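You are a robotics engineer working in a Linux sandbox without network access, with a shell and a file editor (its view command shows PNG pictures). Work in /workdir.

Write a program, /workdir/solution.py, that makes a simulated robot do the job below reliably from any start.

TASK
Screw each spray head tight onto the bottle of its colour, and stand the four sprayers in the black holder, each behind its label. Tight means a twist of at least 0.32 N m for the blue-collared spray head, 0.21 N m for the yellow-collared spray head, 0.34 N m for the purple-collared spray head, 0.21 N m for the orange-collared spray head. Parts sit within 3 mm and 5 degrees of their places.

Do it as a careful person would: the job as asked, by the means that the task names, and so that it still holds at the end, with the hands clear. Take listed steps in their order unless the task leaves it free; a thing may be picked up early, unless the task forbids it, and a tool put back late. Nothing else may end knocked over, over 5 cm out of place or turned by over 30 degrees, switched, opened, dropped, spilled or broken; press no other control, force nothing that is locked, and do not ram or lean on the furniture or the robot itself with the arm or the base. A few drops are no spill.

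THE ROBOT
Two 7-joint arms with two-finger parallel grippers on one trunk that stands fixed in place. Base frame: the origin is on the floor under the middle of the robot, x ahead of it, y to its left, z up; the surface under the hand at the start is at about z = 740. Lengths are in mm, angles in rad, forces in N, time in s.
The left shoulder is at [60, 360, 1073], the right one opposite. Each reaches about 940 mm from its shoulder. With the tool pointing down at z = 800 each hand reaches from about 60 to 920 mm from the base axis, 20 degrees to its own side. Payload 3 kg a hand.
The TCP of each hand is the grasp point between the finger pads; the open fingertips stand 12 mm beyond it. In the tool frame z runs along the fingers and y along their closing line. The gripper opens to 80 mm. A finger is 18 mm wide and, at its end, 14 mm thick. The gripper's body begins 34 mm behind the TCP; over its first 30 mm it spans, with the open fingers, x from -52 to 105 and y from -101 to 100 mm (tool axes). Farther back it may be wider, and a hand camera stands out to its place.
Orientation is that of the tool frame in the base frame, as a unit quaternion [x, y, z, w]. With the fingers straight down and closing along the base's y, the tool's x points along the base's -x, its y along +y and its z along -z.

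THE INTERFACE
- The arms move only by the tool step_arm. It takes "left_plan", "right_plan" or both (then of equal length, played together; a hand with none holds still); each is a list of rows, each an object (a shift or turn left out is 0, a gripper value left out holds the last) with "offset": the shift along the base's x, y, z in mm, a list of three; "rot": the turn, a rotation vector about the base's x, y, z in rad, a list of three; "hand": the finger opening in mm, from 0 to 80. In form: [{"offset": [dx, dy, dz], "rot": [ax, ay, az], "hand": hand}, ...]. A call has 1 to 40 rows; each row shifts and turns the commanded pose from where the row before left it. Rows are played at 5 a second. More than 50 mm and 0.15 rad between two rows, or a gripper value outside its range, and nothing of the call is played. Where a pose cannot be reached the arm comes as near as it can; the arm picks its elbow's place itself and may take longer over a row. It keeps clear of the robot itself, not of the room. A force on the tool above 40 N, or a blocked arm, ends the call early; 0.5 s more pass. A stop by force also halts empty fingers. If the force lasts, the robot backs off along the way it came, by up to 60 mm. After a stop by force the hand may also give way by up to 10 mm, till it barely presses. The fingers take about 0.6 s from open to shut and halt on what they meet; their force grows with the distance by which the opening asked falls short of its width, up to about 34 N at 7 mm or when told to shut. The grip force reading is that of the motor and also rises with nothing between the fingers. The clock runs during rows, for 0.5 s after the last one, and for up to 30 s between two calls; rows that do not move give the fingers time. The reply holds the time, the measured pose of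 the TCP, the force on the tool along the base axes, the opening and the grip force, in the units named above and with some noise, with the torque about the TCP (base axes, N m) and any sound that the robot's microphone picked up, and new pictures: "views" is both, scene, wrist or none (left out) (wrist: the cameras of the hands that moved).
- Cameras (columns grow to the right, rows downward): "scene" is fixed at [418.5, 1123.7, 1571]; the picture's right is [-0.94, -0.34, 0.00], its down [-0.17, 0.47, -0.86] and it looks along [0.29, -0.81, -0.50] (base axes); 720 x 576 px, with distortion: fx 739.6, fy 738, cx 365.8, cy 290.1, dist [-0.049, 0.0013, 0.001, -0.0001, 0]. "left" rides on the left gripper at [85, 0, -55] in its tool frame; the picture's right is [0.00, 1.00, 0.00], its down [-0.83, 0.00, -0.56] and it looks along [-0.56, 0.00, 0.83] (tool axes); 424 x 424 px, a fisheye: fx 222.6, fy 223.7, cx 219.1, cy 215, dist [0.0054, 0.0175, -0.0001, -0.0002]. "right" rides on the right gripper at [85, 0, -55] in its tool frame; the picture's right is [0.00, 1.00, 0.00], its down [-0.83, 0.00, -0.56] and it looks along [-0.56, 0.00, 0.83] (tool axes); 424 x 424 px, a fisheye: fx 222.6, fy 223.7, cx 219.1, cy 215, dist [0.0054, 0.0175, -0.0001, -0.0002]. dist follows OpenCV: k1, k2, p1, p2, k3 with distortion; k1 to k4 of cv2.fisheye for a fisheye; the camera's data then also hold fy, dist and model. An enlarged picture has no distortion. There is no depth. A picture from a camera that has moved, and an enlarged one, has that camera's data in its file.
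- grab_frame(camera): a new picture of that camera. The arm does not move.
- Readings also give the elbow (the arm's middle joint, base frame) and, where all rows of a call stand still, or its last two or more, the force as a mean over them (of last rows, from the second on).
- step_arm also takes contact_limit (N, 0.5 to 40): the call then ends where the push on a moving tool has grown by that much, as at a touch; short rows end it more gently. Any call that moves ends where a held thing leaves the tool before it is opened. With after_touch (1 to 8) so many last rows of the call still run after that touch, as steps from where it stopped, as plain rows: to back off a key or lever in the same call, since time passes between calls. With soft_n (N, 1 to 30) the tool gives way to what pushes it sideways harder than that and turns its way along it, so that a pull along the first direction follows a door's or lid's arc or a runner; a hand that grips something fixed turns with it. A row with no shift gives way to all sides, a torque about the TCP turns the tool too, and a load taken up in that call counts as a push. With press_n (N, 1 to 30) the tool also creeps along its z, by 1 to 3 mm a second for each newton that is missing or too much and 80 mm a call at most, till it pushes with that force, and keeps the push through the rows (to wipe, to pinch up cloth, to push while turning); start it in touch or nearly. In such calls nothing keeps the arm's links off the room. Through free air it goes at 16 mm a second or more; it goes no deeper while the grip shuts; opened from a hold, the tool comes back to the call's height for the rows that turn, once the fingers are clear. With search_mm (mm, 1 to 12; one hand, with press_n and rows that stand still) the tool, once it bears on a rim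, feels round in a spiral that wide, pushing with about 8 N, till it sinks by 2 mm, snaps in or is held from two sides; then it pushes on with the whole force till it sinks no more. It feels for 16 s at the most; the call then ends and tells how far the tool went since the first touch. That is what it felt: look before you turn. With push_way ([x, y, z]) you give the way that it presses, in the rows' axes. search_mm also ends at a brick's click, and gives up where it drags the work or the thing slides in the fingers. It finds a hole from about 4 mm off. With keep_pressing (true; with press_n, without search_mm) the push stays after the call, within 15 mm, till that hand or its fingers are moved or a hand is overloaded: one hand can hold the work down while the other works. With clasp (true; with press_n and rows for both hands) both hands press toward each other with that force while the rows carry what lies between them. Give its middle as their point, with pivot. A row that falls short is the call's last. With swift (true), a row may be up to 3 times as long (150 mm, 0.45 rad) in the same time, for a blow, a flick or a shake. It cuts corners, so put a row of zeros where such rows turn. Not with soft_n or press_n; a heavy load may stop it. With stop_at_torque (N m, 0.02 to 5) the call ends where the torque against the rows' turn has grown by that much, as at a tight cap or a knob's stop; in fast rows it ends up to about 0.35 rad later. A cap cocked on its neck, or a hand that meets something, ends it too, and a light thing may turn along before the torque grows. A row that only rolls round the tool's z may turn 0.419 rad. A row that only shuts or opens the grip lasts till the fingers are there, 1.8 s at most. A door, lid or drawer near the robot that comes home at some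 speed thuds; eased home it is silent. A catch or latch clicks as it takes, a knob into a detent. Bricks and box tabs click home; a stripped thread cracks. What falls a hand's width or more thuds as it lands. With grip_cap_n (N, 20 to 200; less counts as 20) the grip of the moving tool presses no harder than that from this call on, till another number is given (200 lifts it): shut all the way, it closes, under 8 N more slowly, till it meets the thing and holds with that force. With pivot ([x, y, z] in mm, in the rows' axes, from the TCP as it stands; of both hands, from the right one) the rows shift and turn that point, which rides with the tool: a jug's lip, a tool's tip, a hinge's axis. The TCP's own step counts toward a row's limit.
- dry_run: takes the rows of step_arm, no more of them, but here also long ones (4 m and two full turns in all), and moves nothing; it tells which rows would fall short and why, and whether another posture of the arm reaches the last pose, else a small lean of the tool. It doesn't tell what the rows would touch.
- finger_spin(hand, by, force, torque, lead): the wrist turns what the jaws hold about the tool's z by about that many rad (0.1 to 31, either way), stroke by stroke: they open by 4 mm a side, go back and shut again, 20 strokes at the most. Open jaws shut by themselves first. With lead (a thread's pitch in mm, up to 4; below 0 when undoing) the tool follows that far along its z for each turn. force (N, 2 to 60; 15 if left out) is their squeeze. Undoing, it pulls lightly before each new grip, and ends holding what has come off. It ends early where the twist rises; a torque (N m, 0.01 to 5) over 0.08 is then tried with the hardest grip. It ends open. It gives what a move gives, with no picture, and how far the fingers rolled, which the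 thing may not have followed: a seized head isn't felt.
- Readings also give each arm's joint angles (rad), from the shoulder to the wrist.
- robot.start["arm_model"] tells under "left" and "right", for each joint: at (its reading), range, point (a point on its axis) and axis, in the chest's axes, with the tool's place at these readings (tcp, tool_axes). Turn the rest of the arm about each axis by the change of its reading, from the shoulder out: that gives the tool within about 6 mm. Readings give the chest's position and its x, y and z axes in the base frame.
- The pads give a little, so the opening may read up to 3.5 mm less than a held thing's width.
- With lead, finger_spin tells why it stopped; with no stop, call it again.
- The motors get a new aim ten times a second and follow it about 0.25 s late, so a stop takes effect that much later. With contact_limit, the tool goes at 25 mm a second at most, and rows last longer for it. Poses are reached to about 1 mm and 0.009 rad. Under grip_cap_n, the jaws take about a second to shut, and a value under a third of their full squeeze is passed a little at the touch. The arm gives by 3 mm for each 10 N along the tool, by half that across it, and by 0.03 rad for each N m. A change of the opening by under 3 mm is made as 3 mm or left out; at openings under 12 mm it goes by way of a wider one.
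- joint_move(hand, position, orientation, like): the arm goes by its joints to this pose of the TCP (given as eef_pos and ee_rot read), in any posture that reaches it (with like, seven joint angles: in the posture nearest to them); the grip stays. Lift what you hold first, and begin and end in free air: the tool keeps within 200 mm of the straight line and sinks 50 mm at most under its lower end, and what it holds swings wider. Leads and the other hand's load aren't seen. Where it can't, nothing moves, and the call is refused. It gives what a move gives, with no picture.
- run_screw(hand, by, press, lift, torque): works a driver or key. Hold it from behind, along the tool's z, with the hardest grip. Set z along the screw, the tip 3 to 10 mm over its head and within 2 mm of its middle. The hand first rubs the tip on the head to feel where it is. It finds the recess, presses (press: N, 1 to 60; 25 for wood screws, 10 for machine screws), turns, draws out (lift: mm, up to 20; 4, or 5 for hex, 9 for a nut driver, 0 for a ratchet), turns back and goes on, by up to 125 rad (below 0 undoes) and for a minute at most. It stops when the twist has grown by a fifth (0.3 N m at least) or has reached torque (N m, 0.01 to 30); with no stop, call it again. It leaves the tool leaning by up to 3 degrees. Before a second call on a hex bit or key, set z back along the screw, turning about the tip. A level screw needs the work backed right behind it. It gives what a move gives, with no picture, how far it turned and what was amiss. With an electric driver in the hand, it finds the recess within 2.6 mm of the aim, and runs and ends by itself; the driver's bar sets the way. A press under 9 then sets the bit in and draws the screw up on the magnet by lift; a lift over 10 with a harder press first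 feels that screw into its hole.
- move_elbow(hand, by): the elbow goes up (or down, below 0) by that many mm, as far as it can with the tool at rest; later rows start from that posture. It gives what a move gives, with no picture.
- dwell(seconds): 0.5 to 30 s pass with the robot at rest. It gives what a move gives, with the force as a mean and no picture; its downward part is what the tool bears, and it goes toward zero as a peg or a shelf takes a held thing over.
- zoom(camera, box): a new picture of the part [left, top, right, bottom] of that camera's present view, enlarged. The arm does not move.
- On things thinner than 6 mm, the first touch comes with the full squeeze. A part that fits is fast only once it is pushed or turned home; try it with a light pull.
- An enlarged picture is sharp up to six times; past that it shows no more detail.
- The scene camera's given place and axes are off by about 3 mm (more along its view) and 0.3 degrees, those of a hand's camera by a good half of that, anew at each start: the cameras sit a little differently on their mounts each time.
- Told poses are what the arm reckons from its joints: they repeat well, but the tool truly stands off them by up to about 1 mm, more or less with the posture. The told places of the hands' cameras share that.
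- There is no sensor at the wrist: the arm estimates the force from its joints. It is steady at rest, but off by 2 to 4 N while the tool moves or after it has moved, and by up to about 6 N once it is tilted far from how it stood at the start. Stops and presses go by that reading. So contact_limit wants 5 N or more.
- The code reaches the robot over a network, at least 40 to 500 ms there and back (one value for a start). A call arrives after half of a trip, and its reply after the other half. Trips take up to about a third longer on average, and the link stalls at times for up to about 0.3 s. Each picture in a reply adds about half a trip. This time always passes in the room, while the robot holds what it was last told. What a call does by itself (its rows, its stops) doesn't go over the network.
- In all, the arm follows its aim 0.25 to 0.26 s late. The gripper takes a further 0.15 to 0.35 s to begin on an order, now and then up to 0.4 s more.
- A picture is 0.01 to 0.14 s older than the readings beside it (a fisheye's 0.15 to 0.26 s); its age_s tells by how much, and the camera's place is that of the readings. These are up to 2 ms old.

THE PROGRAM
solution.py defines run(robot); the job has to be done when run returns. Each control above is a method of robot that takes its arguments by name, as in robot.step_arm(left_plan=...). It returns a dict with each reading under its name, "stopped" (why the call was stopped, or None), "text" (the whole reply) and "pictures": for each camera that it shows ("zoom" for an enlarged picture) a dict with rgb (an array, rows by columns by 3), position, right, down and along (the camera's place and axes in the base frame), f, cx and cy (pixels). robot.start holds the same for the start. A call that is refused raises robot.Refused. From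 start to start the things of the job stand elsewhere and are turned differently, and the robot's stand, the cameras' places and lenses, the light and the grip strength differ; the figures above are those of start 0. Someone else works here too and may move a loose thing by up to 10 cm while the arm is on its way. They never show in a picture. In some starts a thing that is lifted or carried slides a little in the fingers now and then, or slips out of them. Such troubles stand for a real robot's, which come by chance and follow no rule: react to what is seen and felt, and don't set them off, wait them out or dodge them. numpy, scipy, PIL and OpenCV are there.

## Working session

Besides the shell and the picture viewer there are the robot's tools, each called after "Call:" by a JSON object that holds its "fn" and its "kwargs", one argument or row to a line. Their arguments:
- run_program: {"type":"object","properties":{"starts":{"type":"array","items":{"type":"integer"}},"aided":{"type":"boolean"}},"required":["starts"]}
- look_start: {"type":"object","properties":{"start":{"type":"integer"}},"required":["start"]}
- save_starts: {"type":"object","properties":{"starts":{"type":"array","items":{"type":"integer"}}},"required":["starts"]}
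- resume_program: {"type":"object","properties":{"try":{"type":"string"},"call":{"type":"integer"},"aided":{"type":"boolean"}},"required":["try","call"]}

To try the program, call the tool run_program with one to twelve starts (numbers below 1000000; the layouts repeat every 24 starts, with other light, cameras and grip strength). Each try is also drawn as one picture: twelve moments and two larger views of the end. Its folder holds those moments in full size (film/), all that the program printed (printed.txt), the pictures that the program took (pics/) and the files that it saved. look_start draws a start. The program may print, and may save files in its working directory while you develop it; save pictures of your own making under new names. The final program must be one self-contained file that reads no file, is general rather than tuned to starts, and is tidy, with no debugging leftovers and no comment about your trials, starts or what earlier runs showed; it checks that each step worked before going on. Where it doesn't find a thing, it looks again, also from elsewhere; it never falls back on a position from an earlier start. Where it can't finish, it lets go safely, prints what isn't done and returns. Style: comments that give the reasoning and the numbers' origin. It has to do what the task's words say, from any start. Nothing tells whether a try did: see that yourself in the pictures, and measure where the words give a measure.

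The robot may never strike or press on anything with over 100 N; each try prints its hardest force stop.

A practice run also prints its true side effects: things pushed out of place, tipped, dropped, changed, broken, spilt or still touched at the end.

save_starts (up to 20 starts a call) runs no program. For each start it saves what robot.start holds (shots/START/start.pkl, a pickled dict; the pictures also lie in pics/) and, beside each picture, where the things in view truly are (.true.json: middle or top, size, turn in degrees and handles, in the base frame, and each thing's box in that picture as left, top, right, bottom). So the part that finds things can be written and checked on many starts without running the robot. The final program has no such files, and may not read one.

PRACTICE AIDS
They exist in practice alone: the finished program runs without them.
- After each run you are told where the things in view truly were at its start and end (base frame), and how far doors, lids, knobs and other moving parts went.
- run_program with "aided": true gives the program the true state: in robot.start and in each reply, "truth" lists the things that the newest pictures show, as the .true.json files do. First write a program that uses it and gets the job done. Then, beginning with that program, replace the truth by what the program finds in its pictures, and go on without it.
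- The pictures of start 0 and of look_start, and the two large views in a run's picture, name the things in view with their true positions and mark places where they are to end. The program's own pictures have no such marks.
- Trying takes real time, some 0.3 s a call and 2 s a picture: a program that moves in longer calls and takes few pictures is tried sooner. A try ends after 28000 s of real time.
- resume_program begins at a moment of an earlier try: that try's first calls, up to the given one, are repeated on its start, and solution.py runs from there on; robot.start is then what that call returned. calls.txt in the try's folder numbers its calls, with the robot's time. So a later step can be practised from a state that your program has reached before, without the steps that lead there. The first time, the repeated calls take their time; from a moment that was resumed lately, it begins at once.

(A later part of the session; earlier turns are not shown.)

```bash
cd /workdir && wc -l src/*.py && cat build.sh && cat src/00_doc.py src/10_geometry.py
```

```text
    10 src/00_doc.py
   100 src/10_geometry.py
   184 src/20_shapes.py
   136 src/25_things.py
   321 src/30_vision.py
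   269 src/40_planning.py
   368 src/50_cell.py
   663 src/60_job.py
  2051 total
#!/bin/bash
cd /workdir
if [ "$1" = final ]; then cat src/*.py > solution.py; else cat src/*.py dev/debug.py $2 > solution.py; echo "MAX_TROUBLES=${1:-2}" >> solution.py; fi
python3 -m py_compile solution.py && wc -l solution.py
"""Screw four spray heads onto their bottles and stand the sprayers in the holder.

For each colour: the bottle is set on a free spot in front of the holder; the head is taken from
the rack (or picked up where it lies) and its tube is fed into the bottle; the right hand runs the
thread down; the left hand holds the bottle while the right one tightens; and the sprayer is stood
in the cup behind its label. Things are found by fitting the outlines of their shapes to the
pictures, and every step is checked by sight or by feel. After a mishap the robot looks over the
bench again and goes on from what it finds.
"""

import itertools
from collections import Counter, namedtuple
from contextlib import contextmanager, suppress
from functools import lru_cache

import cv2
import numpy as np
from scipy.spatial import ConvexHull
from scipy.spatial.transform import Rotation

DEG = np.pi / 180
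TABLE = 740.0  # height of the table top, from the robot's description
HANDS = ("left", "right")
OTHER = {"left": "right", "right": "left"}
OUTWARD = {"left": 1, "right": -1}  # along y
TIGHT = {"blue": 0.32, "yellow": 0.21, "purple": 0.34, "orange": 0.21}  # N m, from the task
COLOURS = tuple(TIGHT)
RANDOM = np.random.default_rng(0)


class Trouble(Exception):
    """A step did not work out; the caller looks again and tries anew."""


# ---------------------------------------------------------------------------------------------
# Poses: 4 x 4 matrices, in mm and rad
# ---------------------------------------------------------------------------------------------

def motion(twist):
    """The pose (or stack of poses) that is given by a shift and a rotation vector."""
    twist = np.asarray(twist, float)
    pose = np.zeros(twist.shape[:-1] + (4, 4))
    turned = Rotation.from_rotvec(twist[..., 3:].reshape(-1, 3)).as_matrix()
    pose[..., :3, :3] = turned.reshape(twist.shape[:-1] + (3, 3))
    pose[..., :3, 3] = twist[..., :3]
    pose[..., 3, 3] = 1
    return pose


def shift(x=0.0, y=0.0, z=0.0):
    return motion([x, y, z, 0, 0, 0])


def turn(x=0.0, y=0.0, z=0.0):
    return motion([0, 0, 0, x, y, z])


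def turn_about(point, angle):
    """A turn about the vertical through a point."""
    return shift(*point) @ turn(z=angle) @ shift(*-np.asarray(point))


def inverse(pose):
    return np.linalg.inv(pose)


def apply(pose, points):
    return np.asarray(points) @ pose[:3, :3].T + pose[:3, 3]


def place(pose):
    return pose[..., :3, 3]


def heading(pose):
    return np.arctan2(pose[1, 0], pose[0, 0])


def lean(pose):
    """The angle between a pose's z and the vertical."""
    return np.arccos(np.clip(pose[2, 2], -1, 1))


def length(vectors):
    return np.linalg.norm(vectors, axis=-1)


def wrap(angle):
    return (angle + np.pi) % (2 * np.pi) - np.pi


def difference(start, end):
    """The shift and the rotation vector, in base axes, that lead from one pose to another."""
    turned = end[..., :3, :3] @ np.swapaxes(start[..., :3, :3], -1, -2)
    return np.concatenate([place(end) - place(start), Rotation.from_matrix(turned).as_rotvec()], -1)


def advanced(start, twist):
    """The counterpart of difference: the pose(s) that a twist in base axes leads to."""
    end = motion(twist)
    end[..., :3, :3] = end[..., :3, :3] @ start[..., :3, :3]
    end[..., :3, 3] += place(start)
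    return end


def line(start, end, step, angle):
    """Evenly spaced poses after start, up to end, at most step mm and angle rad apart."""
    twist = difference(start, end)
    count = max(1, int(np.ceil(max(length(twist[:3]) / step, length(twist[3:]) / angle))))
    return advanced(start, np.arange(1, count + 1)[:, None] / count * twist)
```

```bash
cd /workdir && cat src/20_shapes.py src/25_things.py
```

```text
# ---------------------------------------------------------------------------------------------
# Shapes. Everything is made of convex parts, which serve both for matching outlines in the
# pictures and for keeping clear. Sizes are in mm, measured in enlarged pictures of the things.
# ---------------------------------------------------------------------------------------------

class Part:
    """A convex piece. Its tint is the colour by which it is recognised, if any."""

    def __init__(self, corners, tint=None):
        corners = np.asarray(corners, float)
        hull = ConvexHull(corners)
        self.tint = tint
        self.corners = corners[hull.vertices]
        self.triangles = corners[hull.simplices]
        self.planes = np.unique(hull.equations.round(4), axis=0)
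        self.low, self.high = corners.min(0), corners.max(0)

    def distance(self, points):
        """Signed distance of points; beyond an edge it comes out short, which is the safe side."""
        return (points @ self.planes[:, :3].T + self.planes[:, 3]).max(1)

    def entry(self, eye, points):
        """Where the rays from eye through points enter the part: 1 at the point, inf if never."""
        height = self.planes[:, :3] @ eye + self.planes[:, 3]
        rate = (points - eye) @ self.planes[:, :3].T + 1e-9
        share = -height / rate
        first = np.where(rate < 0, share, 0).max(1)
        last = np.where(rate > 0, share, np.inf).min(1)
        return np.where(first < last, first, np.inf)

    @lru_cache(maxsize=None)
    def skin(self, spacing):
        """Points all over the surface, about this far apart."""
        points = []
        for a, b, c in self.triangles:
            count = int(2 * length(np.array([a - b, b - c, c - a])).max() / spacing) + 1
            u, v = np.mgrid[:count + 1, :count + 1].reshape(2, -1, 1) / count
            points.append((a + u * (b - a) + v * (c - a))[(u + v).ravel() <= 1])
        points = np.vstack([self.corners] + points)
        return points[np.unique(np.round(points / spacing), axis=0, return_index=True)[1]]


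def block(xs, ys, zs, tint=None):
    return Part(list(itertools.product(xs, ys, zs)), tint)


def slab(outline, width, tint=None):
    """A part with this (x, z) outline, centred on y = 0."""
    return Part([(x, side * width / 2, z) for x, z in outline for side in (-1, 1)], tint)


def lathed(profile, tint=None, pose=np.eye(4), sides=32):
    """A round part with this (z, radius) profile."""
    angles = np.arange(sides) * 2 * np.pi / sides
    widen = 1 + (np.pi / sides) ** 2 / 6  # gives the polygon the mean width of the circle
    rings = [(widen * r * np.cos(a), widen * r * np.sin(a), z) for z, r in profile for a in angles]
    return Part(apply(pose, rings), tint)


class Thing:
    """Convex parts that move together. The pose is None while the thing has not been found."""

    def __init__(self, name, parts, pose=None):
        self.name, self.parts, self.pose = name, list(parts), pose

    def bounds(self):
        return (np.min([part.low for part in self.parts], 0),
                np.max([part.high for part in self.parts], 0))

    def skin(self, spacing=4):
        return np.vstack([part.skin(spacing) for part in self.parts])

    def ball(self):
        """The middle and the radius of a ball round the tinted parts."""
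        corners = np.vstack([part.corners for part in self.parts if part.tint])
        middle = (corners.min(0) + corners.max(0)) / 2
        return apply(self.pose, middle), length(corners - middle).max()


TUBE = [(0, 0, 0), (0.8, 0, -65), (5, 0, -117)]


def head_parts(colour):
    """Origin in the middle of the collar's lower edge, z up its axis, x towards the nozzle.

    Collar, nozzle and trigger (in three pieces) have the colour; top, neck, pump and tube do not.
    """
    parts = [
        lathed([(0, 16.2), (0.8, 17), (14.2, 17), (15, 16.2)], colour),
        lathed([(47.4, 7.7), (60.6, 7), (64.5, 4.3)], colour, shift(z=50) @ turn(y=90 * DEG), 16),
        slab([(33.5, 41.5), (45.7, 41.5), (48.3, 24.5), (34.3, 17.7)], 10.5, colour),
        slab([(48.3, 24.5), (34.3, 17.7), (46.8, 5.5), (54.3, 5.5)], 10.5, colour),
        slab([(46.8, 5.5), (54.3, 5.5), (61, -10.7), (57.2, -12.1)], 10.5, colour),
        slab([(-30, 44), (-31, 48.3), (-15, 57.3), (17, 61), (46.5, 57.5), (46.5, 42)], 14.4),
        lathed([(15, 13.5), (18.5, 13.5), (38, 7)], sides=12),
        slab([(-9, 25), (8, 25), (33, 29), (33, 42), (-14, 44)], 10),
    ]
    square = np.array([(1.8, 0, 0), (0, 1.8, 0), (-1.8, 0, 0), (0, -1.8, 0)])
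    return parts + [Part(np.vstack([square + a, square + b])) for a, b in zip(TUBE, TUBE[1:])]


SMOOTH = [(0, 32), (2, 37), (6, 40), (15, 41), (25, 40.8), (40, 39.6), (60, 36.7), (80, 32.5),
          (95, 28.6), (110, 23.7), (120, 18.6), (126.4, 13.3), (142.5, 13.3)]
FLUTED = [(0, 28), (3, 33), (8, 36.2), (20, 38.9), (40, 39.4), (60, 38), (80, 33.9), (100, 27.1),
          (115, 19.1), (123.8, 13.3), (139.5, 13.3)]
PROFILES = {"yellow": SMOOTH, "orange": SMOOTH, "blue": FLUTED, "purple": FLUTED}


def bottle_parts(colour):
    """Origin in the middle of the foot."""
    return [lathed(PROFILES[colour][:-1], colour), lathed(PROFILES[colour][-2:], colour)]


CUP_PITCH = 100.0
CUP_YS = CUP_PITCH * np.arange(-1.5, 2)
CUP_FLOOR = 4.0
LABEL_X = -55.2


def holder_parts(labels=()):
    """Origin on the table between the middle cups, y along the row, labels towards -x."""
    parts = [lathed([(0, 47.8), (30, 47.8)], "black", shift(y=y), 48) for y in CUP_YS]
    parts.append(block((LABEL_X, LABEL_X + 3), (-200, 200), (0, 34), "black"))
    parts.append(block((LABEL_X, 49.8), (-200, 200), (0, CUP_FLOOR), "black"))
    for y, colour in zip(CUP_YS, labels):
        parts.append(block((LABEL_X - 0.3, LABEL_X - 0.1), (y - 40, y + 40), (6.5, 30.5), colour))
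    return parts


RING_PITCH = 70.0
RING_XS = RING_PITCH * np.arange(-1.5, 2)
RING_FLOOR = 127.0
RACK_FOOT = np.array([140, 30, 5])  # half its length, half its width, and its height


def rack_parts():
    """Origin on the table under the middle of the beam, x along it."""
    parts = [block(*zip(RACK_FOOT * (-1, -1, 0), RACK_FOOT)), block((-138, 138), (-8, 8), (120, 126))]
    parts += [block((x - 3, x + 3), (-8, 8), (0, 126)) for x in (-135, 135)]
    return parts + [lathed([(121, 21), (137, 21)], pose=shift(x), sides=16) for x in RING_XS]


# The bench top in the holder's frame, as its two corners. A wall rises from its far edge.
BENCH = np.array([(-300, -365, 0), (228, 335, 0)])


def room_parts():
    """The table tops, the wall, and what stands on the tables either side, in the holder's frame."""
    (_, right, _), (far, left, _) = BENCH
    return [block((-700, far), (-1500, 1500), (-100, 0)),
            block((far - 5, far + 200), (-1500, 1500), (-100, 1500)),
            block((-700, far), (left + 40, 1500), (0, 90)),
            block((-700, far), (-1500, right - 150), (0, 260)),
            block((40, far), (-1500, right - 10), (0, 30))]


@lru_cache(maxsize=None)
def hand_parts(hand, opening):
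    """A hand in its tool frame; the two are mirror images of each other."""
    def wedge(*corners):
        return Part([(side * x, OUTWARD[hand] * y, z) for x, y, z in corners for side in (-1, 1)])

    parts = [
        wedge((18, -102, -34), (18, 102, -34), (18, -102, -108), (24, 98, -100), (24, 88, -108)),  # palm
        block((-53, -18), (-17, 17), (-81, -44)),  # box on its back
        slab([(74, -62), (98, -47), (113, -68), (90, -83)], 27),  # camera
        slab([(28, -87), (30, -99), (86, -78), (80, -68)], 12),  # its stalk
        lathed([(-295, 44), (-108, 44), (-91, 32)], sides=16),  # wrist
        wedge((34, 25, -108), (34, 25, -152), (33, 91, -110), (33, 91, -135)),  # bump on it
        wedge((7, -40, -108), (7, -40, -126), (7, -104, -108), (7, -98, -126)),  # plug
    ]
    for side in (-1, 1):
        face = opening / 2
        parts.append(block((-9, 9), (side * face, side * (face + 14)), (-7, 12)))
        parts.append(wedge(*[(10.5, side * (face + y), z)
                             for y, z in ((3, -7), (14, -5), (26, -20), (26, -35), (10, -35))]))
    return parts


# The black pads of the open fingers, on which the hand's camera is calibrated.
PAD_PARTS = [Part([(side_x * x, side_y * y, z) for side_x in (-1, 1) for y in (40.2, 49.2)
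                   for x, z in ((9.2, -5), (9.2, 9.2), (6.7, 11.7))], "black") for side_y in (-1, 1)]


# ---------------------------------------------------------------------------------------------
# The loose things and how they can be held
# ---------------------------------------------------------------------------------------------

DOWN = turn(y=np.pi)  # the tool with its fingers down and its camera towards -x
ROLLS = (np.eye(4), turn(z=np.pi))  # the two ways round in which the jaws can close
SHROUD = 52.0  # height of the middle of a head's flat-sided top over its collar's edge
SLIPPED_ON = 8.0  # a collar drops this far over the neck before the threads meet,
SEATED = 12.0  # and sits this far over it, about one turn later, when it is home

# pose: the tool in the thing's frame; width: of the thing there; opening: of the jaws before.
Grasp = namedtuple("Grasp", "pose width opening penalty")


def tilted(degrees):
    """The tool pointing down and leaning this far towards -x, about its closing line."""
    return turn(y=-degrees * DEG) @ DOWN


def shroud_grasps(base=0.0, tilts=(0,)):
    """By the flat sides of the head's top, best with the camera behind, where no trigger is in its way."""
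    return [Grasp(shift(z=base + SHROUD) @ tilted(tilt) @ roll, 14.4, 40, abs(tilt) / 150 + penalty)
            for tilt in tilts for roll, penalty in zip(ROLLS, (0, 0.4))]


def flank_grasps(x, z, closing, width, tilts, swings, short=4, penalty=0.0):
    """From either flank of a head, at (x, z) of its outline.

    The jaws close at an angle of closing degrees to the head's axis, with 4 mm of play a side. They
    stay short of its middle by some mm, which keeps their tips off the table.
    """
    return [Grasp(shift(x, 0, z) @ turn(y=closing * DEG) @ turn(x=(side * 90 + swing) * DEG)
                  @ tilted(tilt) @ roll @ shift(z=-short),
                  width, max(round(width) + 8, 16), penalty + (abs(tilt) + abs(swing)) / 500)
            for side in (-1, 1) for tilt in tilts for swing in swings for roll in ROLLS]


def round_grasps(height, width, opening, tilts):
    """From all round a bottle."""
    return [Grasp(shift(z=height) @ turn(z=side * DEG) @ tilted(tilt) @ roll, width, opening, tilt / 400)
            for side in range(0, 360, 20) for tilt in tilts for roll in ROLLS]


class Head(Thing):
    """Hangs in a ring of the rack, or lies on a flank with its tube 10 degrees up."""

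    rests = [shift(z=TABLE + RING_FLOOR)] + [shift(z=TABLE + 18.5) @ turn(x=side * 100 * DEG)
                                             for side in (-1, 1)]

    def __init__(self, colour):
        super().__init__(f"{colour} head", head_parts(colour))

    def threaded(self):
        """Whether the tube goes down through a ring or a neck; nothing else holds a head so high."""
        return lean(self.pose) < 60 * DEG and place(self.pose)[2] > TABLE + 110

    def grasps(self):
        """The holds in which it can be put on a bottle."""
        return (shroud_grasps(0, range(-60, 61, 15))
                + flank_grasps(0, 2, 90, 34, range(-30, 31, 10), (-15, 0, 15)))

    def makeshift_grasps(self):
        """Holds that only serve to get it out of a corner."""
        grasps = []
        for x, height in ((14, 60), (-13, 58)):  # between its top and the collar's edge, beside the tube
            grasps += flank_grasps(x, height / 2, 0, height, range(-24, 25, 8), (-10, 0, 10), short=8)
        for x, z, closing in ((0.4, -30, 89), (0.7, -55, 89), (2, -80, 85), (4, -105, 85)):  # by the tube
            grasps += flank_grasps(x, z, closing, 3.5, range(-60, 61, 15), (-20, 0, 20), penalty=-z / 1000)
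        # By the trigger's tip alone, which does not pull the trigger.
        return grasps + flank_grasps(54.5, -2.5, 64, 5.5, range(-42, 43, 6), range(-8, 9, 4), penalty=0.2)


class Bottle(Thing):
    rests = [shift(z=TABLE), shift(z=TABLE + 44) @ turn(x=98 * DEG)]

    def __init__(self, colour):
        super().__init__(f"{colour} bottle", bottle_parts(colour))
        self.height = PROFILES[colour][-1][0]

    def grasps(self):
        """By the neck, with the fingertips just short of the shoulder."""
        return round_grasps(self.height - 2, 27, 56, (0, 20, 35, 50, 65))

    def seats(self):
        """The poses, all round, of a head that has dropped onto the standing bottle."""
        return [shift(*place(self.pose)) @ shift(z=self.height - SLIPPED_ON) @ turn(z=angle * DEG)
                for angle in range(0, 360, 15)]


class Sprayer(Thing):
    """A bottle with its head on, in the bottle's frame with x towards the nozzle."""

    rests = Bottle.rests[:1] + [Bottle.rests[1] @ turn(z=a * DEG) for a in (-20, 45, 135, 200)]

    def __init__(self, colour, pose):
        super().__init__(f"{colour} sprayer", [], pose)
        self.colour, self.height, self.tight = colour, PROFILES[colour][-1][0], False
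        self.seat(SLIPPED_ON)

    def seat(self, depth):
        """Put the collar this far down over the neck."""
        self.collar = self.height - depth
        self.parts = bottle_parts(self.colour) + [Part(part.corners + [0, 0, self.collar], part.tint)
                                                  for part in head_parts(self.colour)]

    def grasps(self):
        if upright(self):
            return shroud_grasps(self.collar, range(-30, 31, 15))
        return (shroud_grasps(self.collar, range(-75, 76, 15))
                + flank_grasps(0, self.collar + 3, 90, 34, (-10, 0, 10), range(-80, 81, 20)))


def clearance(thing):
    """The height of a thing's lowest point over the table."""
    return apply(thing.pose, thing.skin())[:, 2].min() - TABLE


def upright(thing):
    return lean(thing.pose) < 20 * DEG


def on_its_foot(thing):
    """Whether a bottle stands on the table itself, rather than in a cup."""
    return upright(thing) and place(thing.pose)[2] < TABLE + CUP_FLOOR / 2


@contextmanager
def supposing(thing, pose):
    """Plan for a while as if a thing had another pose, or, with None, were not there."""
    true_pose, thing.pose = thing.pose, pose
    try:
        yield
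    finally:
        thing.pose = true_pose
```

```bash
cd /workdir && cat src/30_vision.py
```

```text
# ---------------------------------------------------------------------------------------------
# Seeing
# ---------------------------------------------------------------------------------------------

# Hue (degrees), its half range and the least saturation of each plastic, once the picture is
# balanced on the white table. Yellow and orange stop short of bare wood (hue 34 to 38).
TINTS = {"orange": (16, 14, 0.33), "yellow": (51, 12, 0.33),
         "blue": (222, 18, 0.28), "purple": (274, 24, 0.22)}


def ramp(values, zero, one):
    return np.clip((values - zero) / (one - zero), 0, 1)


class View:
    """A picture and its camera.

    Pictures of one station share the error of their camera's place; doubt is its size in mm.
    """

    def __init__(self, picture, white, camera, station, doubt, correction=0.0):
        self.camera, self.station, self.doubt = camera, station, doubt
        self.eye = np.array(picture["position"], float) + correction
        self.axes = np.array([picture[name] for name in ("right", "down", "along")], float)
        self.focal = np.array([picture["f"], picture.get("fy", picture["f"])])
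        self.centre = np.array([picture["cx"], picture["cy"]])
        self.fisheye = picture.get("model") == "fisheye"
        self.distortion = picture.get("dist")
        self.rgb = cv2.GaussianBlur((picture["rgb"] / white).astype(np.float32), (0, 0), 0.8)
        self.size = np.array(self.rgb.shape[1::-1])
        self.maps = {}

    def project(self, points):
        x, y, z = self.axes @ (np.atleast_2d(points) - self.eye).T
        k = self.distortion
        if self.fisheye:
            radius = np.hypot(x, y) + 1e-9
            angle = np.arctan2(radius, z)
            bent = angle * np.polyval([k[3], k[2], k[1], k[0], 1], np.minimum(angle, 1.6) ** 2)
            a, b = x * bent / radius, y * bent / radius
        else:
            a, b = x / np.maximum(z, 1), y / np.maximum(z, 1)
            if k is not None:
                square = np.minimum(a * a + b * b, 2)
                scale = np.polyval([k[4], k[1], k[0], 1], square)
                a, b = (a * scale + 2 * k[2] * a * b + k[3] * (square + 2 * a * a),
                        b * scale + 2 * k[3] * a * b + k[2] * (square + 2 * b * b))
        return np.stack([a, b], 1) * self.focal + self.centre

    def contains(self, pixels, border=2):
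        inside = ((pixels >= border) & (pixels <= self.size - 1 - border)).all(-1)
        if self.fisheye:  # the lens leaves the corners of the picture black
            inside &= length(pixels - self.centre) < 0.55 * self.size[0]
        return inside

    def evidence(self, tint, faint=False):
        """For each pixel, from 0 to 1, how much it looks like this tint.

        With faint, pale shades count in part, such as the rim of a bottle that the light shines through.
        """
        if (tint, faint) not in self.maps:
            hue, saturation, value = cv2.split(cv2.cvtColor(self.rgb, cv2.COLOR_RGB2HSV))
            if tint == "black":  # black plastic returns at most a quarter of the table's light
                found = ramp(value / max(np.percentile(value, 85), 0.7), 0.44 + 0.2 * faint, 0.28)
            else:
                middle, spread, least = TINTS[tint]
                strength = (ramp(saturation, 0.3 * least, 2 * least) ** 0.6 if faint else
                            ramp(saturation, least - 0.08, least + 0.08))
                spread += 3 * faint
                found = (ramp(abs((hue - middle + 180) % 360 - 180), spread + 2, spread - 2)
                         * strength * ramp(value, 0.2 - 0.05 * faint, 0.3 - 0.05 * faint))
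            self.maps[tint, faint] = found
        return self.maps[tint, faint]


def sample(image, pixels):
    """Bilinear samples of an image at an (n, m, 2) array of pixels."""
    return cv2.remap(image, pixels.astype(np.float32), None, cv2.INTER_LINEAR,
                     borderMode=cv2.BORDER_REPLICATE)


def first_hit(things, eye, points, choose):
    """Part.entry for the nearest of the chosen parts of these things."""
    nearest = np.full(len(points), np.inf)
    for thing in things:
        back = inverse(thing.pose)
        local_eye, local = apply(back, eye), apply(back, points)
        rays = (local - local_eye) / length(local - local_eye)[:, None]
        for part in filter(choose, thing.parts):
            middle = (part.low + part.high) / 2 - local_eye
            near = middle @ middle - (rays @ middle) ** 2 < length(part.high - part.low) ** 2 / 4
            if near.any():
                entry = part.entry(local_eye, local[near])
                entry[entry == 0] = np.inf  # a camera is not blinded by its own housing
                nearest[near] = np.minimum(nearest[near], entry)
    return nearest


def outline(thing, tint, view, others):
    """Points on the visible outline of a thing's parts of one tint, and their outward normals."""
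    points, normals = [], []
    for part in thing.parts:
        if part.tint != tint:
            continue
        corners = apply(thing.pose, part.corners)
        # The hull is taken on a plane that faces the part, where straight edges stay straight.
        rays = corners - view.eye
        basis = np.linalg.svd(rays.mean(0)[None])[2]
        flat = 1000 * (rays @ basis[1:].T) / abs(rays @ basis[0])[:, None]
        ring = corners[cv2.convexHull(flat.astype(np.float32), returnPoints=False).ravel()]
        edges = np.roll(ring, -1, 0) - ring
        across = np.cross(edges, ring - view.eye)
        run = np.r_[0, np.cumsum(length(across) / length(ring - view.eye))]
        index = np.interp(np.arange(1, run[-1], 2.0), run, np.arange(len(run)))
        edge = index.astype(int)
        found = ring[edge] + (index - edge)[:, None] * edges[edge]
        normal = across[edge] / length(across[edge])[:, None]
        points.append(found)
        normals.append(normal * np.sign(((found - corners.mean(0)) * normal).sum(1))[:, None])
    points, normals = np.vstack(points), np.vstack(normals)
    keep = view.contains(view.project(points), 5)
    points, normals = points[keep], normals[keep]
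    # An edge shows where the tint is in front just inside it, and not there just outside it.
    things = [thing] + [other for other in others if other is not thing]
    three_pixels = 3 * length(points - view.eye)[:, None] / view.focal[0]
    probes = np.vstack([points - three_pixels * normals, points, points + normals])
    same = first_hit(things, view.eye, probes, lambda part: part.tint == tint).reshape(3, -1)
    other = first_hit(things, view.eye, probes, lambda part: part.tint != tint).reshape(3, -1)
    keep = (same[0] < other[0]) & (other[1] > 1) & np.isinf(same[2])
    return points[keep], normals[keep]


def find_edges(view, tint, points, normals, reach):
    """How far outward (mm) the tint ends from each point, nan if not within reach; mm a pixel."""
    pixels = view.project(points)
    outward = view.project(points + normals) - pixels
    scale = length(outward)
    outward /= scale[:, None]
    span = int(max(3, reach * scale.mean()))
    steps = np.arange(-span - 4, span + 5)
    tinted = sample(view.evidence(tint, True), pixels[:, None] + steps[:, None] * outward[:, None])
    kernel = np.array([[1, 1, 1, 1, 0, -1, -1, -1, -1]], np.float32) / 4
    drop = cv2.filter2D(tinted, -1, kernel)[:, 4:-4]
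    steps = steps[4:-4]
    best = (drop * (1 - 0.4 * abs(steps) / span)).argmax(1)
    # Tint is not linear in the light, so the edge is placed by the blend of the raw colours.
    around = steps[best][:, None] + np.arange(-4, 5)
    colours = sample(view.rgb, pixels[:, None] + around[..., None] * outward[:, None])
    inner, outer = colours[:, :2].mean(1, keepdims=True), colours[:, -2:].mean(1, keepdims=True)
    blend = ((colours - outer) * (inner - outer)).sum(2) / (((inner - outer) ** 2).sum(2) + 1e-6)
    offset = (steps[best] + np.clip(blend[:, 1:-1], 0, 1).sum(1) - 3.5) / scale
    return np.where(drop[np.arange(len(best)), best] > 0.25, offset, np.nan), 1 / scale


def fit(doubts, views, others, reach=10.0):
    """Move things until their outlines lie on the edges in the views.

    doubts maps each thing to (frame, six standard deviations of its pose in that frame). The
    places of the cameras are adjusted along with them, so things that are seen together come out
    right against each other. Returns for each thing the share of its outline that is matched.
    """
    things = list(doubts)
    stations = list({view.station: view.doubt for view in views}.items())
    spread = np.concatenate([doubts[thing][1] for thing in things]
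                            + [[doubt] * 3 for _, doubt in stations])
    column = {station: 6 * len(things) + 3 * i for i, (station, _) in enumerate(stations)}
    poses, eyes = [thing.pose for thing in things], [view.eye for view in views]
    state = np.zeros(len(spread))
    for window in np.geomspace(reach, 1.5, 7):
        normal_matrix, gradient = np.diag(spread ** -2.0), -state * spread ** -2.0
        matched, missed = np.zeros((2, len(things)))
        for (i, thing), view in itertools.product(enumerate(things), views):
            frame = doubts[thing][0]
            for tint in sorted({part.tint for part in thing.parts if part.tint}):
                points, normals = outline(thing, tint, view, others)
                if not len(points):
                    continue
                offset, pixel = find_edges(view, tint, points, normals, window)
                found = np.isfinite(offset)
                offset = np.nan_to_num(offset)
                hits = (found & (abs(offset) < 1 + pixel)).sum()
                matched[i] += hits
                # The scene camera's long line of sight is often crossed by something unknown.
                missed[i] += (len(points) - hits) * (0.25 if view.camera == "scene" else 1)
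                # Neighbouring points share their errors, hence the generous 0.7 mm.
                noise = 0.7 + 2 * pixel
                weight = found / noise ** 2 / (1 + (offset / (0.4 * window + pixel)) ** 2) ** 2
                rows = np.zeros((len(points), len(state)))
                lever = points - apply(frame, state[6 * i:6 * i + 3])
                rows[:, 6 * i:6 * i + 3] = normals @ frame[:3, :3]
                rows[:, 6 * i + 3:6 * i + 6] = np.cross(lever, normals) @ frame[:3, :3]
                rows[:, column[view.station]:column[view.station] + 3] = -normals
                normal_matrix += rows.T @ (rows * weight[:, None])
                gradient += rows.T @ (offset * weight)
        state += np.linalg.solve(normal_matrix, gradient)
        for i, thing in enumerate(things):
            frame = doubts[thing][0]
            thing.pose = frame @ motion(state[6 * i:6 * i + 6]) @ inverse(frame) @ poses[i]
        for view, eye in zip(views, eyes):
            view.eye = eye + state[column[view.station]:column[view.station] + 3]
    for view, eye in zip(views, eyes):
        view.eye = eye
    # The 5 keeps a few stray points from passing as a perfect match.
    return dict(zip(things, matched / (matched + missed + 5)))


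def unexplained(view, tint, known):
    """The pixels of a tint that none of the known things accounts for."""
    mask = (view.evidence(tint) > 0.5).astype(np.uint8)
    for thing in known:
        for part in thing.parts:
            corners = apply(thing.pose, part.corners)
            if part.tint == tint and view.contains(view.project(corners)).any():
                hull = cv2.convexHull(np.clip(view.project(corners), -3000, 3000).astype(np.int32))
                rim = (3 + view.doubt) * view.focal[0] / length(corners[0] - view.eye)
                cv2.fillConvexPoly(mask, hull, 0)
                cv2.polylines(mask, [hull], True, 0, int(2 * rim) + 2)
    return mask


def search(thing, rests, views, known, low, high):
    """Likely poses of a thing between the corners low and high (x, y), the best first.

    rests are its ways of standing or lying, as poses over the base's origin; None stands for any
    way at all. Each point of the room is rated by how near it comes to the thing's tint in all
    views; random poses then climb towards where all of the thing's tinted bulk is rated well.
    """
    tinted = [part for part in thing.parts if part.tint]
    bulk = np.vstack([0.9 * RANDOM.choice(part.corners, 60 // len(tinted))
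                      + 0.1 * part.corners.mean(0) for part in tinted])
    origin = np.r_[low, TABLE - 10]
    extent = np.r_[high, TABLE + 210] - origin
    step = (extent.prod() / 4e5) ** (1 / 3)
    shape = (extent / step).astype(int) + 1
    grid = origin + step * np.indices(shape).reshape(3, -1).T
    cap = 15.0  # mm; a view in which the thing is hidden must not outvote the others
    rating = np.zeros(len(grid))
    for view in views:
        away = cv2.distanceTransform(1 - unexplained(view, tinted[0].tint, known), cv2.DIST_L2, 3)
        pixels = view.project(grid)
        column, row = np.clip(pixels + 0.5, 0, view.size - 1).astype(int).T
        miss = np.minimum(away[row, column], 1e3) * length(grid - view.eye) / view.focal[0]
        miss = np.clip(miss - view.doubt / 2, 0, cap)
        rating += np.where(view.contains(pixels), miss, 0.7 * cap) / len(views)
    rating = np.pad(rating.reshape(shape)[1:-1, 1:-1, 1:-1], 1, constant_values=cap).ravel()

    def cost(poses):
        points = poses[:, :3, :3] @ bulk.T + place(poses)[..., None]
        cells = np.round((np.swapaxes(points, 0, 1) - origin[:, None, None]) / step).astype(int)
        return rating[np.ravel_multi_index(cells, shape, mode="clip")].mean(1)

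    results = []
    for rest in rests:
        poses = motion(RANDOM.uniform([*low, 0, 0, 0, -np.pi], [*high, 0, 0, 0, np.pi], (20000, 6)))
        if rest is None:
            rest = motion(np.c_[np.zeros((len(poses), 2)), TABLE + RANDOM.uniform(10, 160, len(poses)),
                                Rotation.from_quat(RANDOM.normal(size=(len(poses), 4))).as_rotvec()])
        poses = poses @ rest
        nudge = [10, 10, 3, 0.06, 0.06, 0.3] if rest.ndim == 2 else [10, 10, 10, 0.3, 0.3, 0.3]
        poses = poses[np.argsort(cost(poses))[:80]]
        for size in np.geomspace(1, 0.1, 10):
            nudges = RANDOM.normal(size=(len(poses), 25, 6)) * nudge * size
            nudges[:, 0] = 0
            trials = advanced(poses[:, None], nudges)
            costs = cost(trials.reshape(-1, 4, 4)).reshape(len(poses), -1)
            poses = trials[np.arange(len(poses)), costs.argmin(1)]
        # Each way of resting gets its say: the rating alone does not tell them apart well.
        distinct = []
        for value, pose in sorted(zip(costs.min(1), poses), key=lambda result: result[0]):
            if value < 0.8 * cap and all(length(apply(pose, bulk) - apply(other, bulk)).mean() > 25
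                                         for _, other in distinct):
                distinct.append((value, pose))
        results += distinct[:2 if rest.ndim == 2 else 6]
    return [pose for _, pose in sorted(results, key=lambda result: result[0])]


def search_holder(views):
    """The pose at which a black bar of the holder's size stands out most from the table."""
    step, best = 5, (-1, None)
    cells = np.stack(np.meshgrid(np.arange(-400, 400, step), np.arange(-800, 800, step), [15],
                                 indexing="ij"), -1)[:, :, 0]
    for angle in np.arange(-24, 25, 4) * DEG:
        frame = shift(680, 0, TABLE) @ turn(z=angle)  # the middle of what the arms reach
        dark, seen = np.zeros((2,) + cells.shape[:2])
        for view in views:
            pixels = view.project(apply(frame, cells.reshape(-1, 3))).reshape(*cells.shape[:2], 2)
            dark += view.contains(pixels) * sample(view.evidence("black"), pixels)
            seen += view.contains(pixels)
        dark = (dark + 0.1) / (seen + 0.2)
        inner, outer = (cv2.boxFilter(dark, -1, size, normalize=False) for size in ((81, 21), (93, 33)))
        contrast = inner / (81 * 21) - (outer - inner) / (93 * 33 - 81 * 21)
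        x, y, _ = cells.reshape(-1, 3)[contrast.argmax()]
        best = max(best, (contrast.max(), frame @ shift(x, y)), key=lambda result: result[0])
    return best[1]


def read_labels(holder_pose, views):
    """The colours of the four labels, or None where they do not show clearly."""
    seen = np.zeros((len(CUP_YS), len(COLOURS)))
    for (i, middle), view in itertools.product(enumerate(CUP_YS), views):
        patch = [(LABEL_X, middle + y, z) for y in range(-36, 37, 4) for z in range(10, 27, 4)]
        pixels = view.project(apply(holder_pose, patch))[None]
        seen[i] += [(sample(view.evidence(colour), pixels) * view.contains(pixels)).mean()
                    for colour in COLOURS]
    ranked = sorted((seen[range(len(CUP_YS)), order].sum(), order)
                    for order in itertools.permutations(range(len(COLOURS))))
    return [COLOURS[i] for i in ranked[-1][1]] if ranked[-1][0] > ranked[-2][0] + 0.3 else None


def edge_strength(thing, views, others):
    """The mean contrast along a white thing's outline, give or take 3 mm."""
    contrasts = [np.zeros(1)]
    for view in views:
        points, normals = outline(thing, None, view, others)
        if len(points):
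            across = points[:, None] + np.arange(-3, 4)[:, None] * normals[:, None]
            colours = sample(view.rgb, view.project(across.reshape(-1, 3)).reshape(-1, 7, 2))
            contrasts.append(np.minimum(np.ptp(colours, axis=1).max(1), 0.12))
    return np.concatenate(contrasts).mean()
```

```bash
cd /workdir && cat src/40_planning.py
```

```text
# ---------------------------------------------------------------------------------------------
# Reaching and keeping clear
# ---------------------------------------------------------------------------------------------

class Kinematics:
    """One arm, from the robot's own model of it. Works on whole stacks of poses at once."""

    def __init__(self, start, hand):
        model = start["arm_model"][hand]
        chest, self.tool = np.eye(4), np.eye(4)
        chest[:3] = np.c_[np.transpose(start["chest axes"]), start["chest position"]]
        self.tool[:3] = np.c_[np.transpose(model["tool_axes"]), model["tcp"]]
        self.tool = chest @ self.tool
        self.points = apply(chest, model["point"])
        self.axes = np.array(model["axis"]) @ chest[:3, :3].T
        self.at = np.array(model["at"])
        self.low, self.high = np.array(model["range"]).T
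        self.low[3] = 0.55  # the elbow's offset makes the arm straight at 0.47 rad already
        self.bulge = -75 * OUTWARD[hand]  # the forearm curves round the inner side of the wrist's hinge

    def forward(self, joints):
        """The tool's poses, and a point on each joint's axis and its direction."""
        pose = np.tile(np.eye(4), (len(joints), 1, 1))
        points, axes = np.empty((2, len(joints), 7, 3))
        for i, (point, axis) in enumerate(zip(self.points, self.axes)):
            points[:, i], axes[:, i] = pose[:, :3, :3] @ point + place(pose), pose[:, :3, :3] @ axis
            swing = Rotation.from_rotvec(np.outer(joints[:, i] - self.at[i], axis)).as_matrix()
            pose[:, :3, :3] = pose[:, :3, :3] @ swing
            pose[:, :3, 3] = points[:, i] - pose[:, :3, :3] @ point
        return pose @ self.tool, points, axes

    def solve(self, poses):
        """Elbow-up joint angles, and their slack (rad) to the nearest limit; -1 if out of reach."""
        poses = np.reshape(poses, (-1, 4, 4))
        joints = np.tile([0, 0.2, 0, 1.9, 0, 1.0, 0], (len(poses), 1))
        wrist = place(poses) - 200 * poses[:, :3, 2] - self.points[0]
        joints[:, 0] = np.arctan2(wrist[:, 1], wrist[:, 0])
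        rest = Rotation.from_matrix((inverse(self.forward(joints)[0]) @ poses)[:, :3, :3]).as_quat()
        joints[:, 6] = 2 * np.arctan2(rest[:, 2], rest[:, 3])
        scale = np.array([1 / 300] * 3 + [1] * 3)  # 300 mm weigh as much as one radian
        for step in range(30):
            now, points, axes = self.forward(joints)
            error = difference(now, poses) * scale
            transposed = np.concatenate([np.cross(axes, place(now)[:, None] - points), axes], 2) * scale
            jacobian = np.swapaxes(transposed, 1, 2)
            # The spare joint is spent on staying away from the limits, with the elbow up.
            wish = 0.4 * (np.exp(3 * (self.low - joints)) - np.exp(3 * (joints - self.high)))
            wish[:, 2] -= 0.1 * joints[:, 2]
            wish[:, 6] = 0
            wish = wish[..., None] * (step < 24)
            change = (wish + transposed @ np.linalg.solve(jacobian @ transposed + 2e-3 * np.eye(6),
                                                          error[..., None] - jacobian @ wish))[..., 0]
            joints += change / np.maximum(1, abs(change).max(1, keepdims=True) / 0.4)
            joints[:, :6] = np.clip(joints, self.low, self.high)[:, :6]
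        middle = (self.low[6] + self.high[6]) / 2
        joints[:, 6] = middle + wrap(joints[:, 6] - middle)
        slack = np.minimum(joints - self.low, self.high - joints).min(1)
        return joints, np.where(length(error) < 0.01, slack, -1.0)

    def reaches(self, pose):
        return self.solve(pose)[1][0] > -1

    def forearm(self, joints):
        """The middles of balls of FOREARM_RADIUS that cover the forearm and the wrist's hinge."""
        _, points, axes = self.forward(np.atleast_2d(joints))
        elbow, wrist = points[:, 3], points[:, 4]
        return np.vstack([wrist + share * (elbow - wrist) + side * (1 - share) * self.bulge * axes[:, 5]
                          for share in np.linspace(0, 1, 8) for side in (0, 0.5, 1)])

    def links(self, joints):
        """Upper arm, forearm and wrist as parts in the base frame."""
        _, (points,), (axes,) = self.forward(np.atleast_2d(joints))
        points[5] += self.bulge * axes[5]
        ball = lathed([(FOREARM_RADIUS * np.sin(a), FOREARM_RADIUS * np.cos(a)) for a in (-1.2, -0.4, 0.4, 1.2)],
                      sides=8).corners
        # The arm is a third thicker at the shoulder and the elbow than at the wrist.
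        return [Part(np.vstack([points[i] + (1.35 if i < 4 else 1.1) * ball for i in ends]))
                for ends in ((1, 2, 3), (3, 4, 5), (4, 6))]


FOREARM_RADIUS = 55.0
AMPLE = 40.0  # gaps beyond this many mm are not worked out


class Obstacles:
    """Things as they stand now, ready for measuring gaps."""

    def __init__(self, things):
        self.entries = []
        for thing in things:
            corners = apply(thing.pose, list(itertools.product(*zip(*thing.bounds()))))
            self.entries.append((corners.min(0), corners.max(0), inverse(thing.pose), thing.parts))

    def gap(self, points, radius=0.0):
        """The least gap between the things and balls round these points."""
        nearest = AMPLE + radius
        if not len(points):
            return AMPLE
        columns = np.ascontiguousarray(points.T)
        least, most = columns.min(1), columns.max(1)
        for low, high, back, parts in self.entries:
            reach = max(nearest, 0)
            if (least > high + reach).any() or (most < low - reach).any():
                continue
            local = back[:3, :3] @ within(columns, low - reach, high + reach) + back[:3, 3:]
            for part in parts if local.size else ():
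                near = within(local, part.low - max(nearest, 0), part.high + max(nearest, 0))
                if near.size:
                    nearest = min(nearest, part.distance(near.T).min())
        return nearest - radius


def within(columns, low, high):
    return columns[:, ((columns > low[:, None]) & (columns < high[:, None])).all(0)]


@lru_cache(maxsize=None)
def hand_skin(hand, opening):
    return Thing(hand, hand_parts(hand, opening)).skin(5)


class Leg:
    """The ways from one pose of a hand to another, turning one way round.

    roll is the last joint's angle at the start; clouds are the skins of the hand and of its load,
    if any, in the tool frame. A state is the place of the load (or else of the tool), how much of
    the turn is done, and a further turn for wriggling out of a corner. All are in mm: turns count
    by how far they swing a point LEVER mm out.
    """

    LEVER = 150.0

    def __init__(self, arm, roll, start, goal, long_way, clouds, obstacles):
        self.arm, self.roll, self.start, self.clouds, self.obstacles = arm, roll, start, clouds, obstacles
        self.pivot = clouds[1].mean(0) if clouds[1:] else np.zeros(3)
        quaternion = Rotation.from_rotvec(difference(start, goal)[3:]).as_quat()
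        self.yaw = wrap(2 * np.arctan2(quaternion[2], quaternion[3]))
        self.tilt = difference(start, turn(z=-self.yaw) @ goal)[3:]
        self.yaw -= long_way * np.copysign(2 * np.pi, self.yaw)
        self.swing = self.LEVER * (abs(self.yaw) + length(self.tilt)) + 1e-6
        self.ends = np.array([[*apply(start, self.pivot), 0, 0, 0, 0],
                              [*apply(goal, self.pivot), self.swing, 0, 0, 0]])
        self.end_gaps = np.array([self.gaps(end) for end in self.ends])
        self.forward = np.r_[goal[:3, 2], np.zeros(4)]
        self.forearm_gap = obstacles.gap(arm.forearm(arm.solve([start, goal])[0]), FOREARM_RADIUS)

    def pose(self, state):
        share = state[3] / self.swing
        extra, yaw, tilt = motion([[0, 0, 0, *state[4:] / self.LEVER], [0, 0, 0, 0, 0, share * self.yaw],
                                   [0, 0, 0, *share * self.tilt]])
        pose = extra @ yaw @ tilt @ self.start
        pose[:3, 3] = state[:3] - pose[:3, :3] @ self.pivot
        return pose

    def gaps(self, state):
        pose = self.pose(state)
        return np.array([self.obstacles.gap(apply(pose, cloud)) for cloud in self.clouds])

    def advance(self, state, target, margin):
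        """The farthest free state on the straight way from state to target."""
        step = 3.0
        while length(target - state) > 1e-6:
            ahead = state + min(1, step / length(target - state)) * (target - state)
            gaps = self.gaps(ahead)
            # The ends are as tight as they are; the full margin is asked for only away from them.
            away = np.maximum(length(self.ends - ahead) - 10, 0)[:, None]
            if (gaps < np.minimum(margin, (self.end_gaps - 1 + 0.15 * away).min(0))).any():
                return state
            state, step = ahead, max(3, 0.7 * gaps.min())
        return target

    def free(self, states, margin):
        return all(self.advance(a, b, margin) is b for a, b in zip(states, states[1:]))

    def overrun(self, joints):
        """How far the wrist, rolling on from where it is, is past its stops in each of these postures."""
        rolls = np.unwrap([self.roll, *joints[:, 6]])[1:]
        return np.maximum(self.arm.low[6] - rolls, rolls - self.arm.high[6]).clip(0)

    def postures(self, states):
        return self.arm.solve(sum(self.stretches(states), [self.start]))

    def turnable(self):
        return self.overrun(self.postures(self.ends)[0])[-1] < 0.2

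    def workable(self, states, margin):
        """Whether the arm can go through the states, with its forearm clear.

        The forearm gets a wider margin than the hand, as the robot picks the elbow's place itself.
        """
        joints, slack = self.postures(states)
        overrun = self.overrun(joints)
        return ((slack[1:] > -1).all() and overrun.max() < overrun[0] + 0.1
                and self.obstacles.gap(self.arm.forearm(joints[1:]), FOREARM_RADIUS)
                > min(3 * margin - 5, self.forearm_gap - 3))

    def over(self, first, rise, run_in=0):
        """From a state up, across at rise over the higher end, down, and fingers first to the goal."""
        last = self.ends[1] - run_in * self.forward
        raised = np.array([first, last])
        raised[:, 2] = raised[:, 2].max() + rise
        return [first, raised[0], raised[1], last, self.ends[1]]

    def detour(self, opening, finishes, spread, margin, rounds):
        """Go on from the opening states in random strides until one of finishes(state) is free.

        Returns all states of that way, or None.
        """
        paths, visits, cells = [opening], [0], set()
        for _ in range(rounds):
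            # Each cell is entered once, and the least tried goes next: that drives the search outward.
            index = np.argmin(visits + 3 * RANDOM.random(len(visits)))
            visits[index] += 1
            stride = spread * RANDOM.normal(size=7) * (RANDOM.random(7) < 0.6)
            path = paths[index] + [self.advance(paths[index][-1], paths[index][-1] + stride, margin)]
            cell = tuple(np.round(path[-1] / [10, 10, 10, 80, 40, 40, 50]))
            if cell in cells or path[-1] is path[-2] or not self.workable(path, margin):
                continue
            cells.add(cell)
            paths.append(path)
            visits.append(0)
            for finish in finishes(path[-1]):
                if self.free(finish, margin) and self.workable(path + finish, margin):
                    short = opening[:-1] + self.shortened(path[len(opening) - 1:], margin)
                    return (short if self.workable(short + finish, margin) else path) + finish
        return None

    def shortened(self, states, margin):
        if len(states) < 3:
            return states
        jump = next(i for i in range(len(states) - 1, 0, -1)
                    if i == 1 or self.free([states[0], states[i]], margin))
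        return states[:1] + self.shortened(states[jump:], margin)

    def stretches(self, states):
        """For each straight stretch, poses along it that are near enough to be joined by lines."""
        return [[self.pose(state) for state in np.linspace(a, b, int(length(b - a) / 40) + 2)[1:]]
                for a, b in zip(states, states[1:]) if length(b - a) > 0.01]

    def ways(self, keep_low):
        """Free ways, each as its stretches and its margin in mm, the roomiest first."""
        start, goal = self.ends
        # A bottle that is let slip from low down stays on its foot.
        for rise in (0, 35) if keep_low else ():
            states = _, first, last, _, _ = self.over(start, rise)
            if self.free([start, first], 4) and self.free([last, goal], 4):
                if not (self.free([first, last], 10) and self.workable(states, 10)):
                    states = self.detour([start, first], lambda state, last=last: [[state, last]],
                                         [70, 70, 0, 50, 0, 0, 0], 10, 100)
                if states:
                    yield self.stretches(states + [goal]), 10
        for margin in (25, 12, 4):
            for states in (self.over(start, 0), [start, goal], *self.high_ways(start),
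                           *[self.over(start, 0, run_in) for run_in in (40, 80, 120)]):
                if self.free(states, margin) and self.workable(states, margin):
                    yield self.stretches(states), margin

    def high_ways(self, first):
        return [self.over(first, rise) for rise in (50, 120, 220)]

    def wriggle(self, margin):
        """A way out of a corner, if one is found; for when no plain way is free."""
        start = self.ends[0]
        if self.free(self.high_ways(start)[0][2:], margin):  # or else it is the goal that is hemmed in
            states = self.detour([start], self.high_ways, [25, 25, 20, 25, 15, 15, 50], margin, 600)
            if states:
                yield self.stretches(states), margin
```

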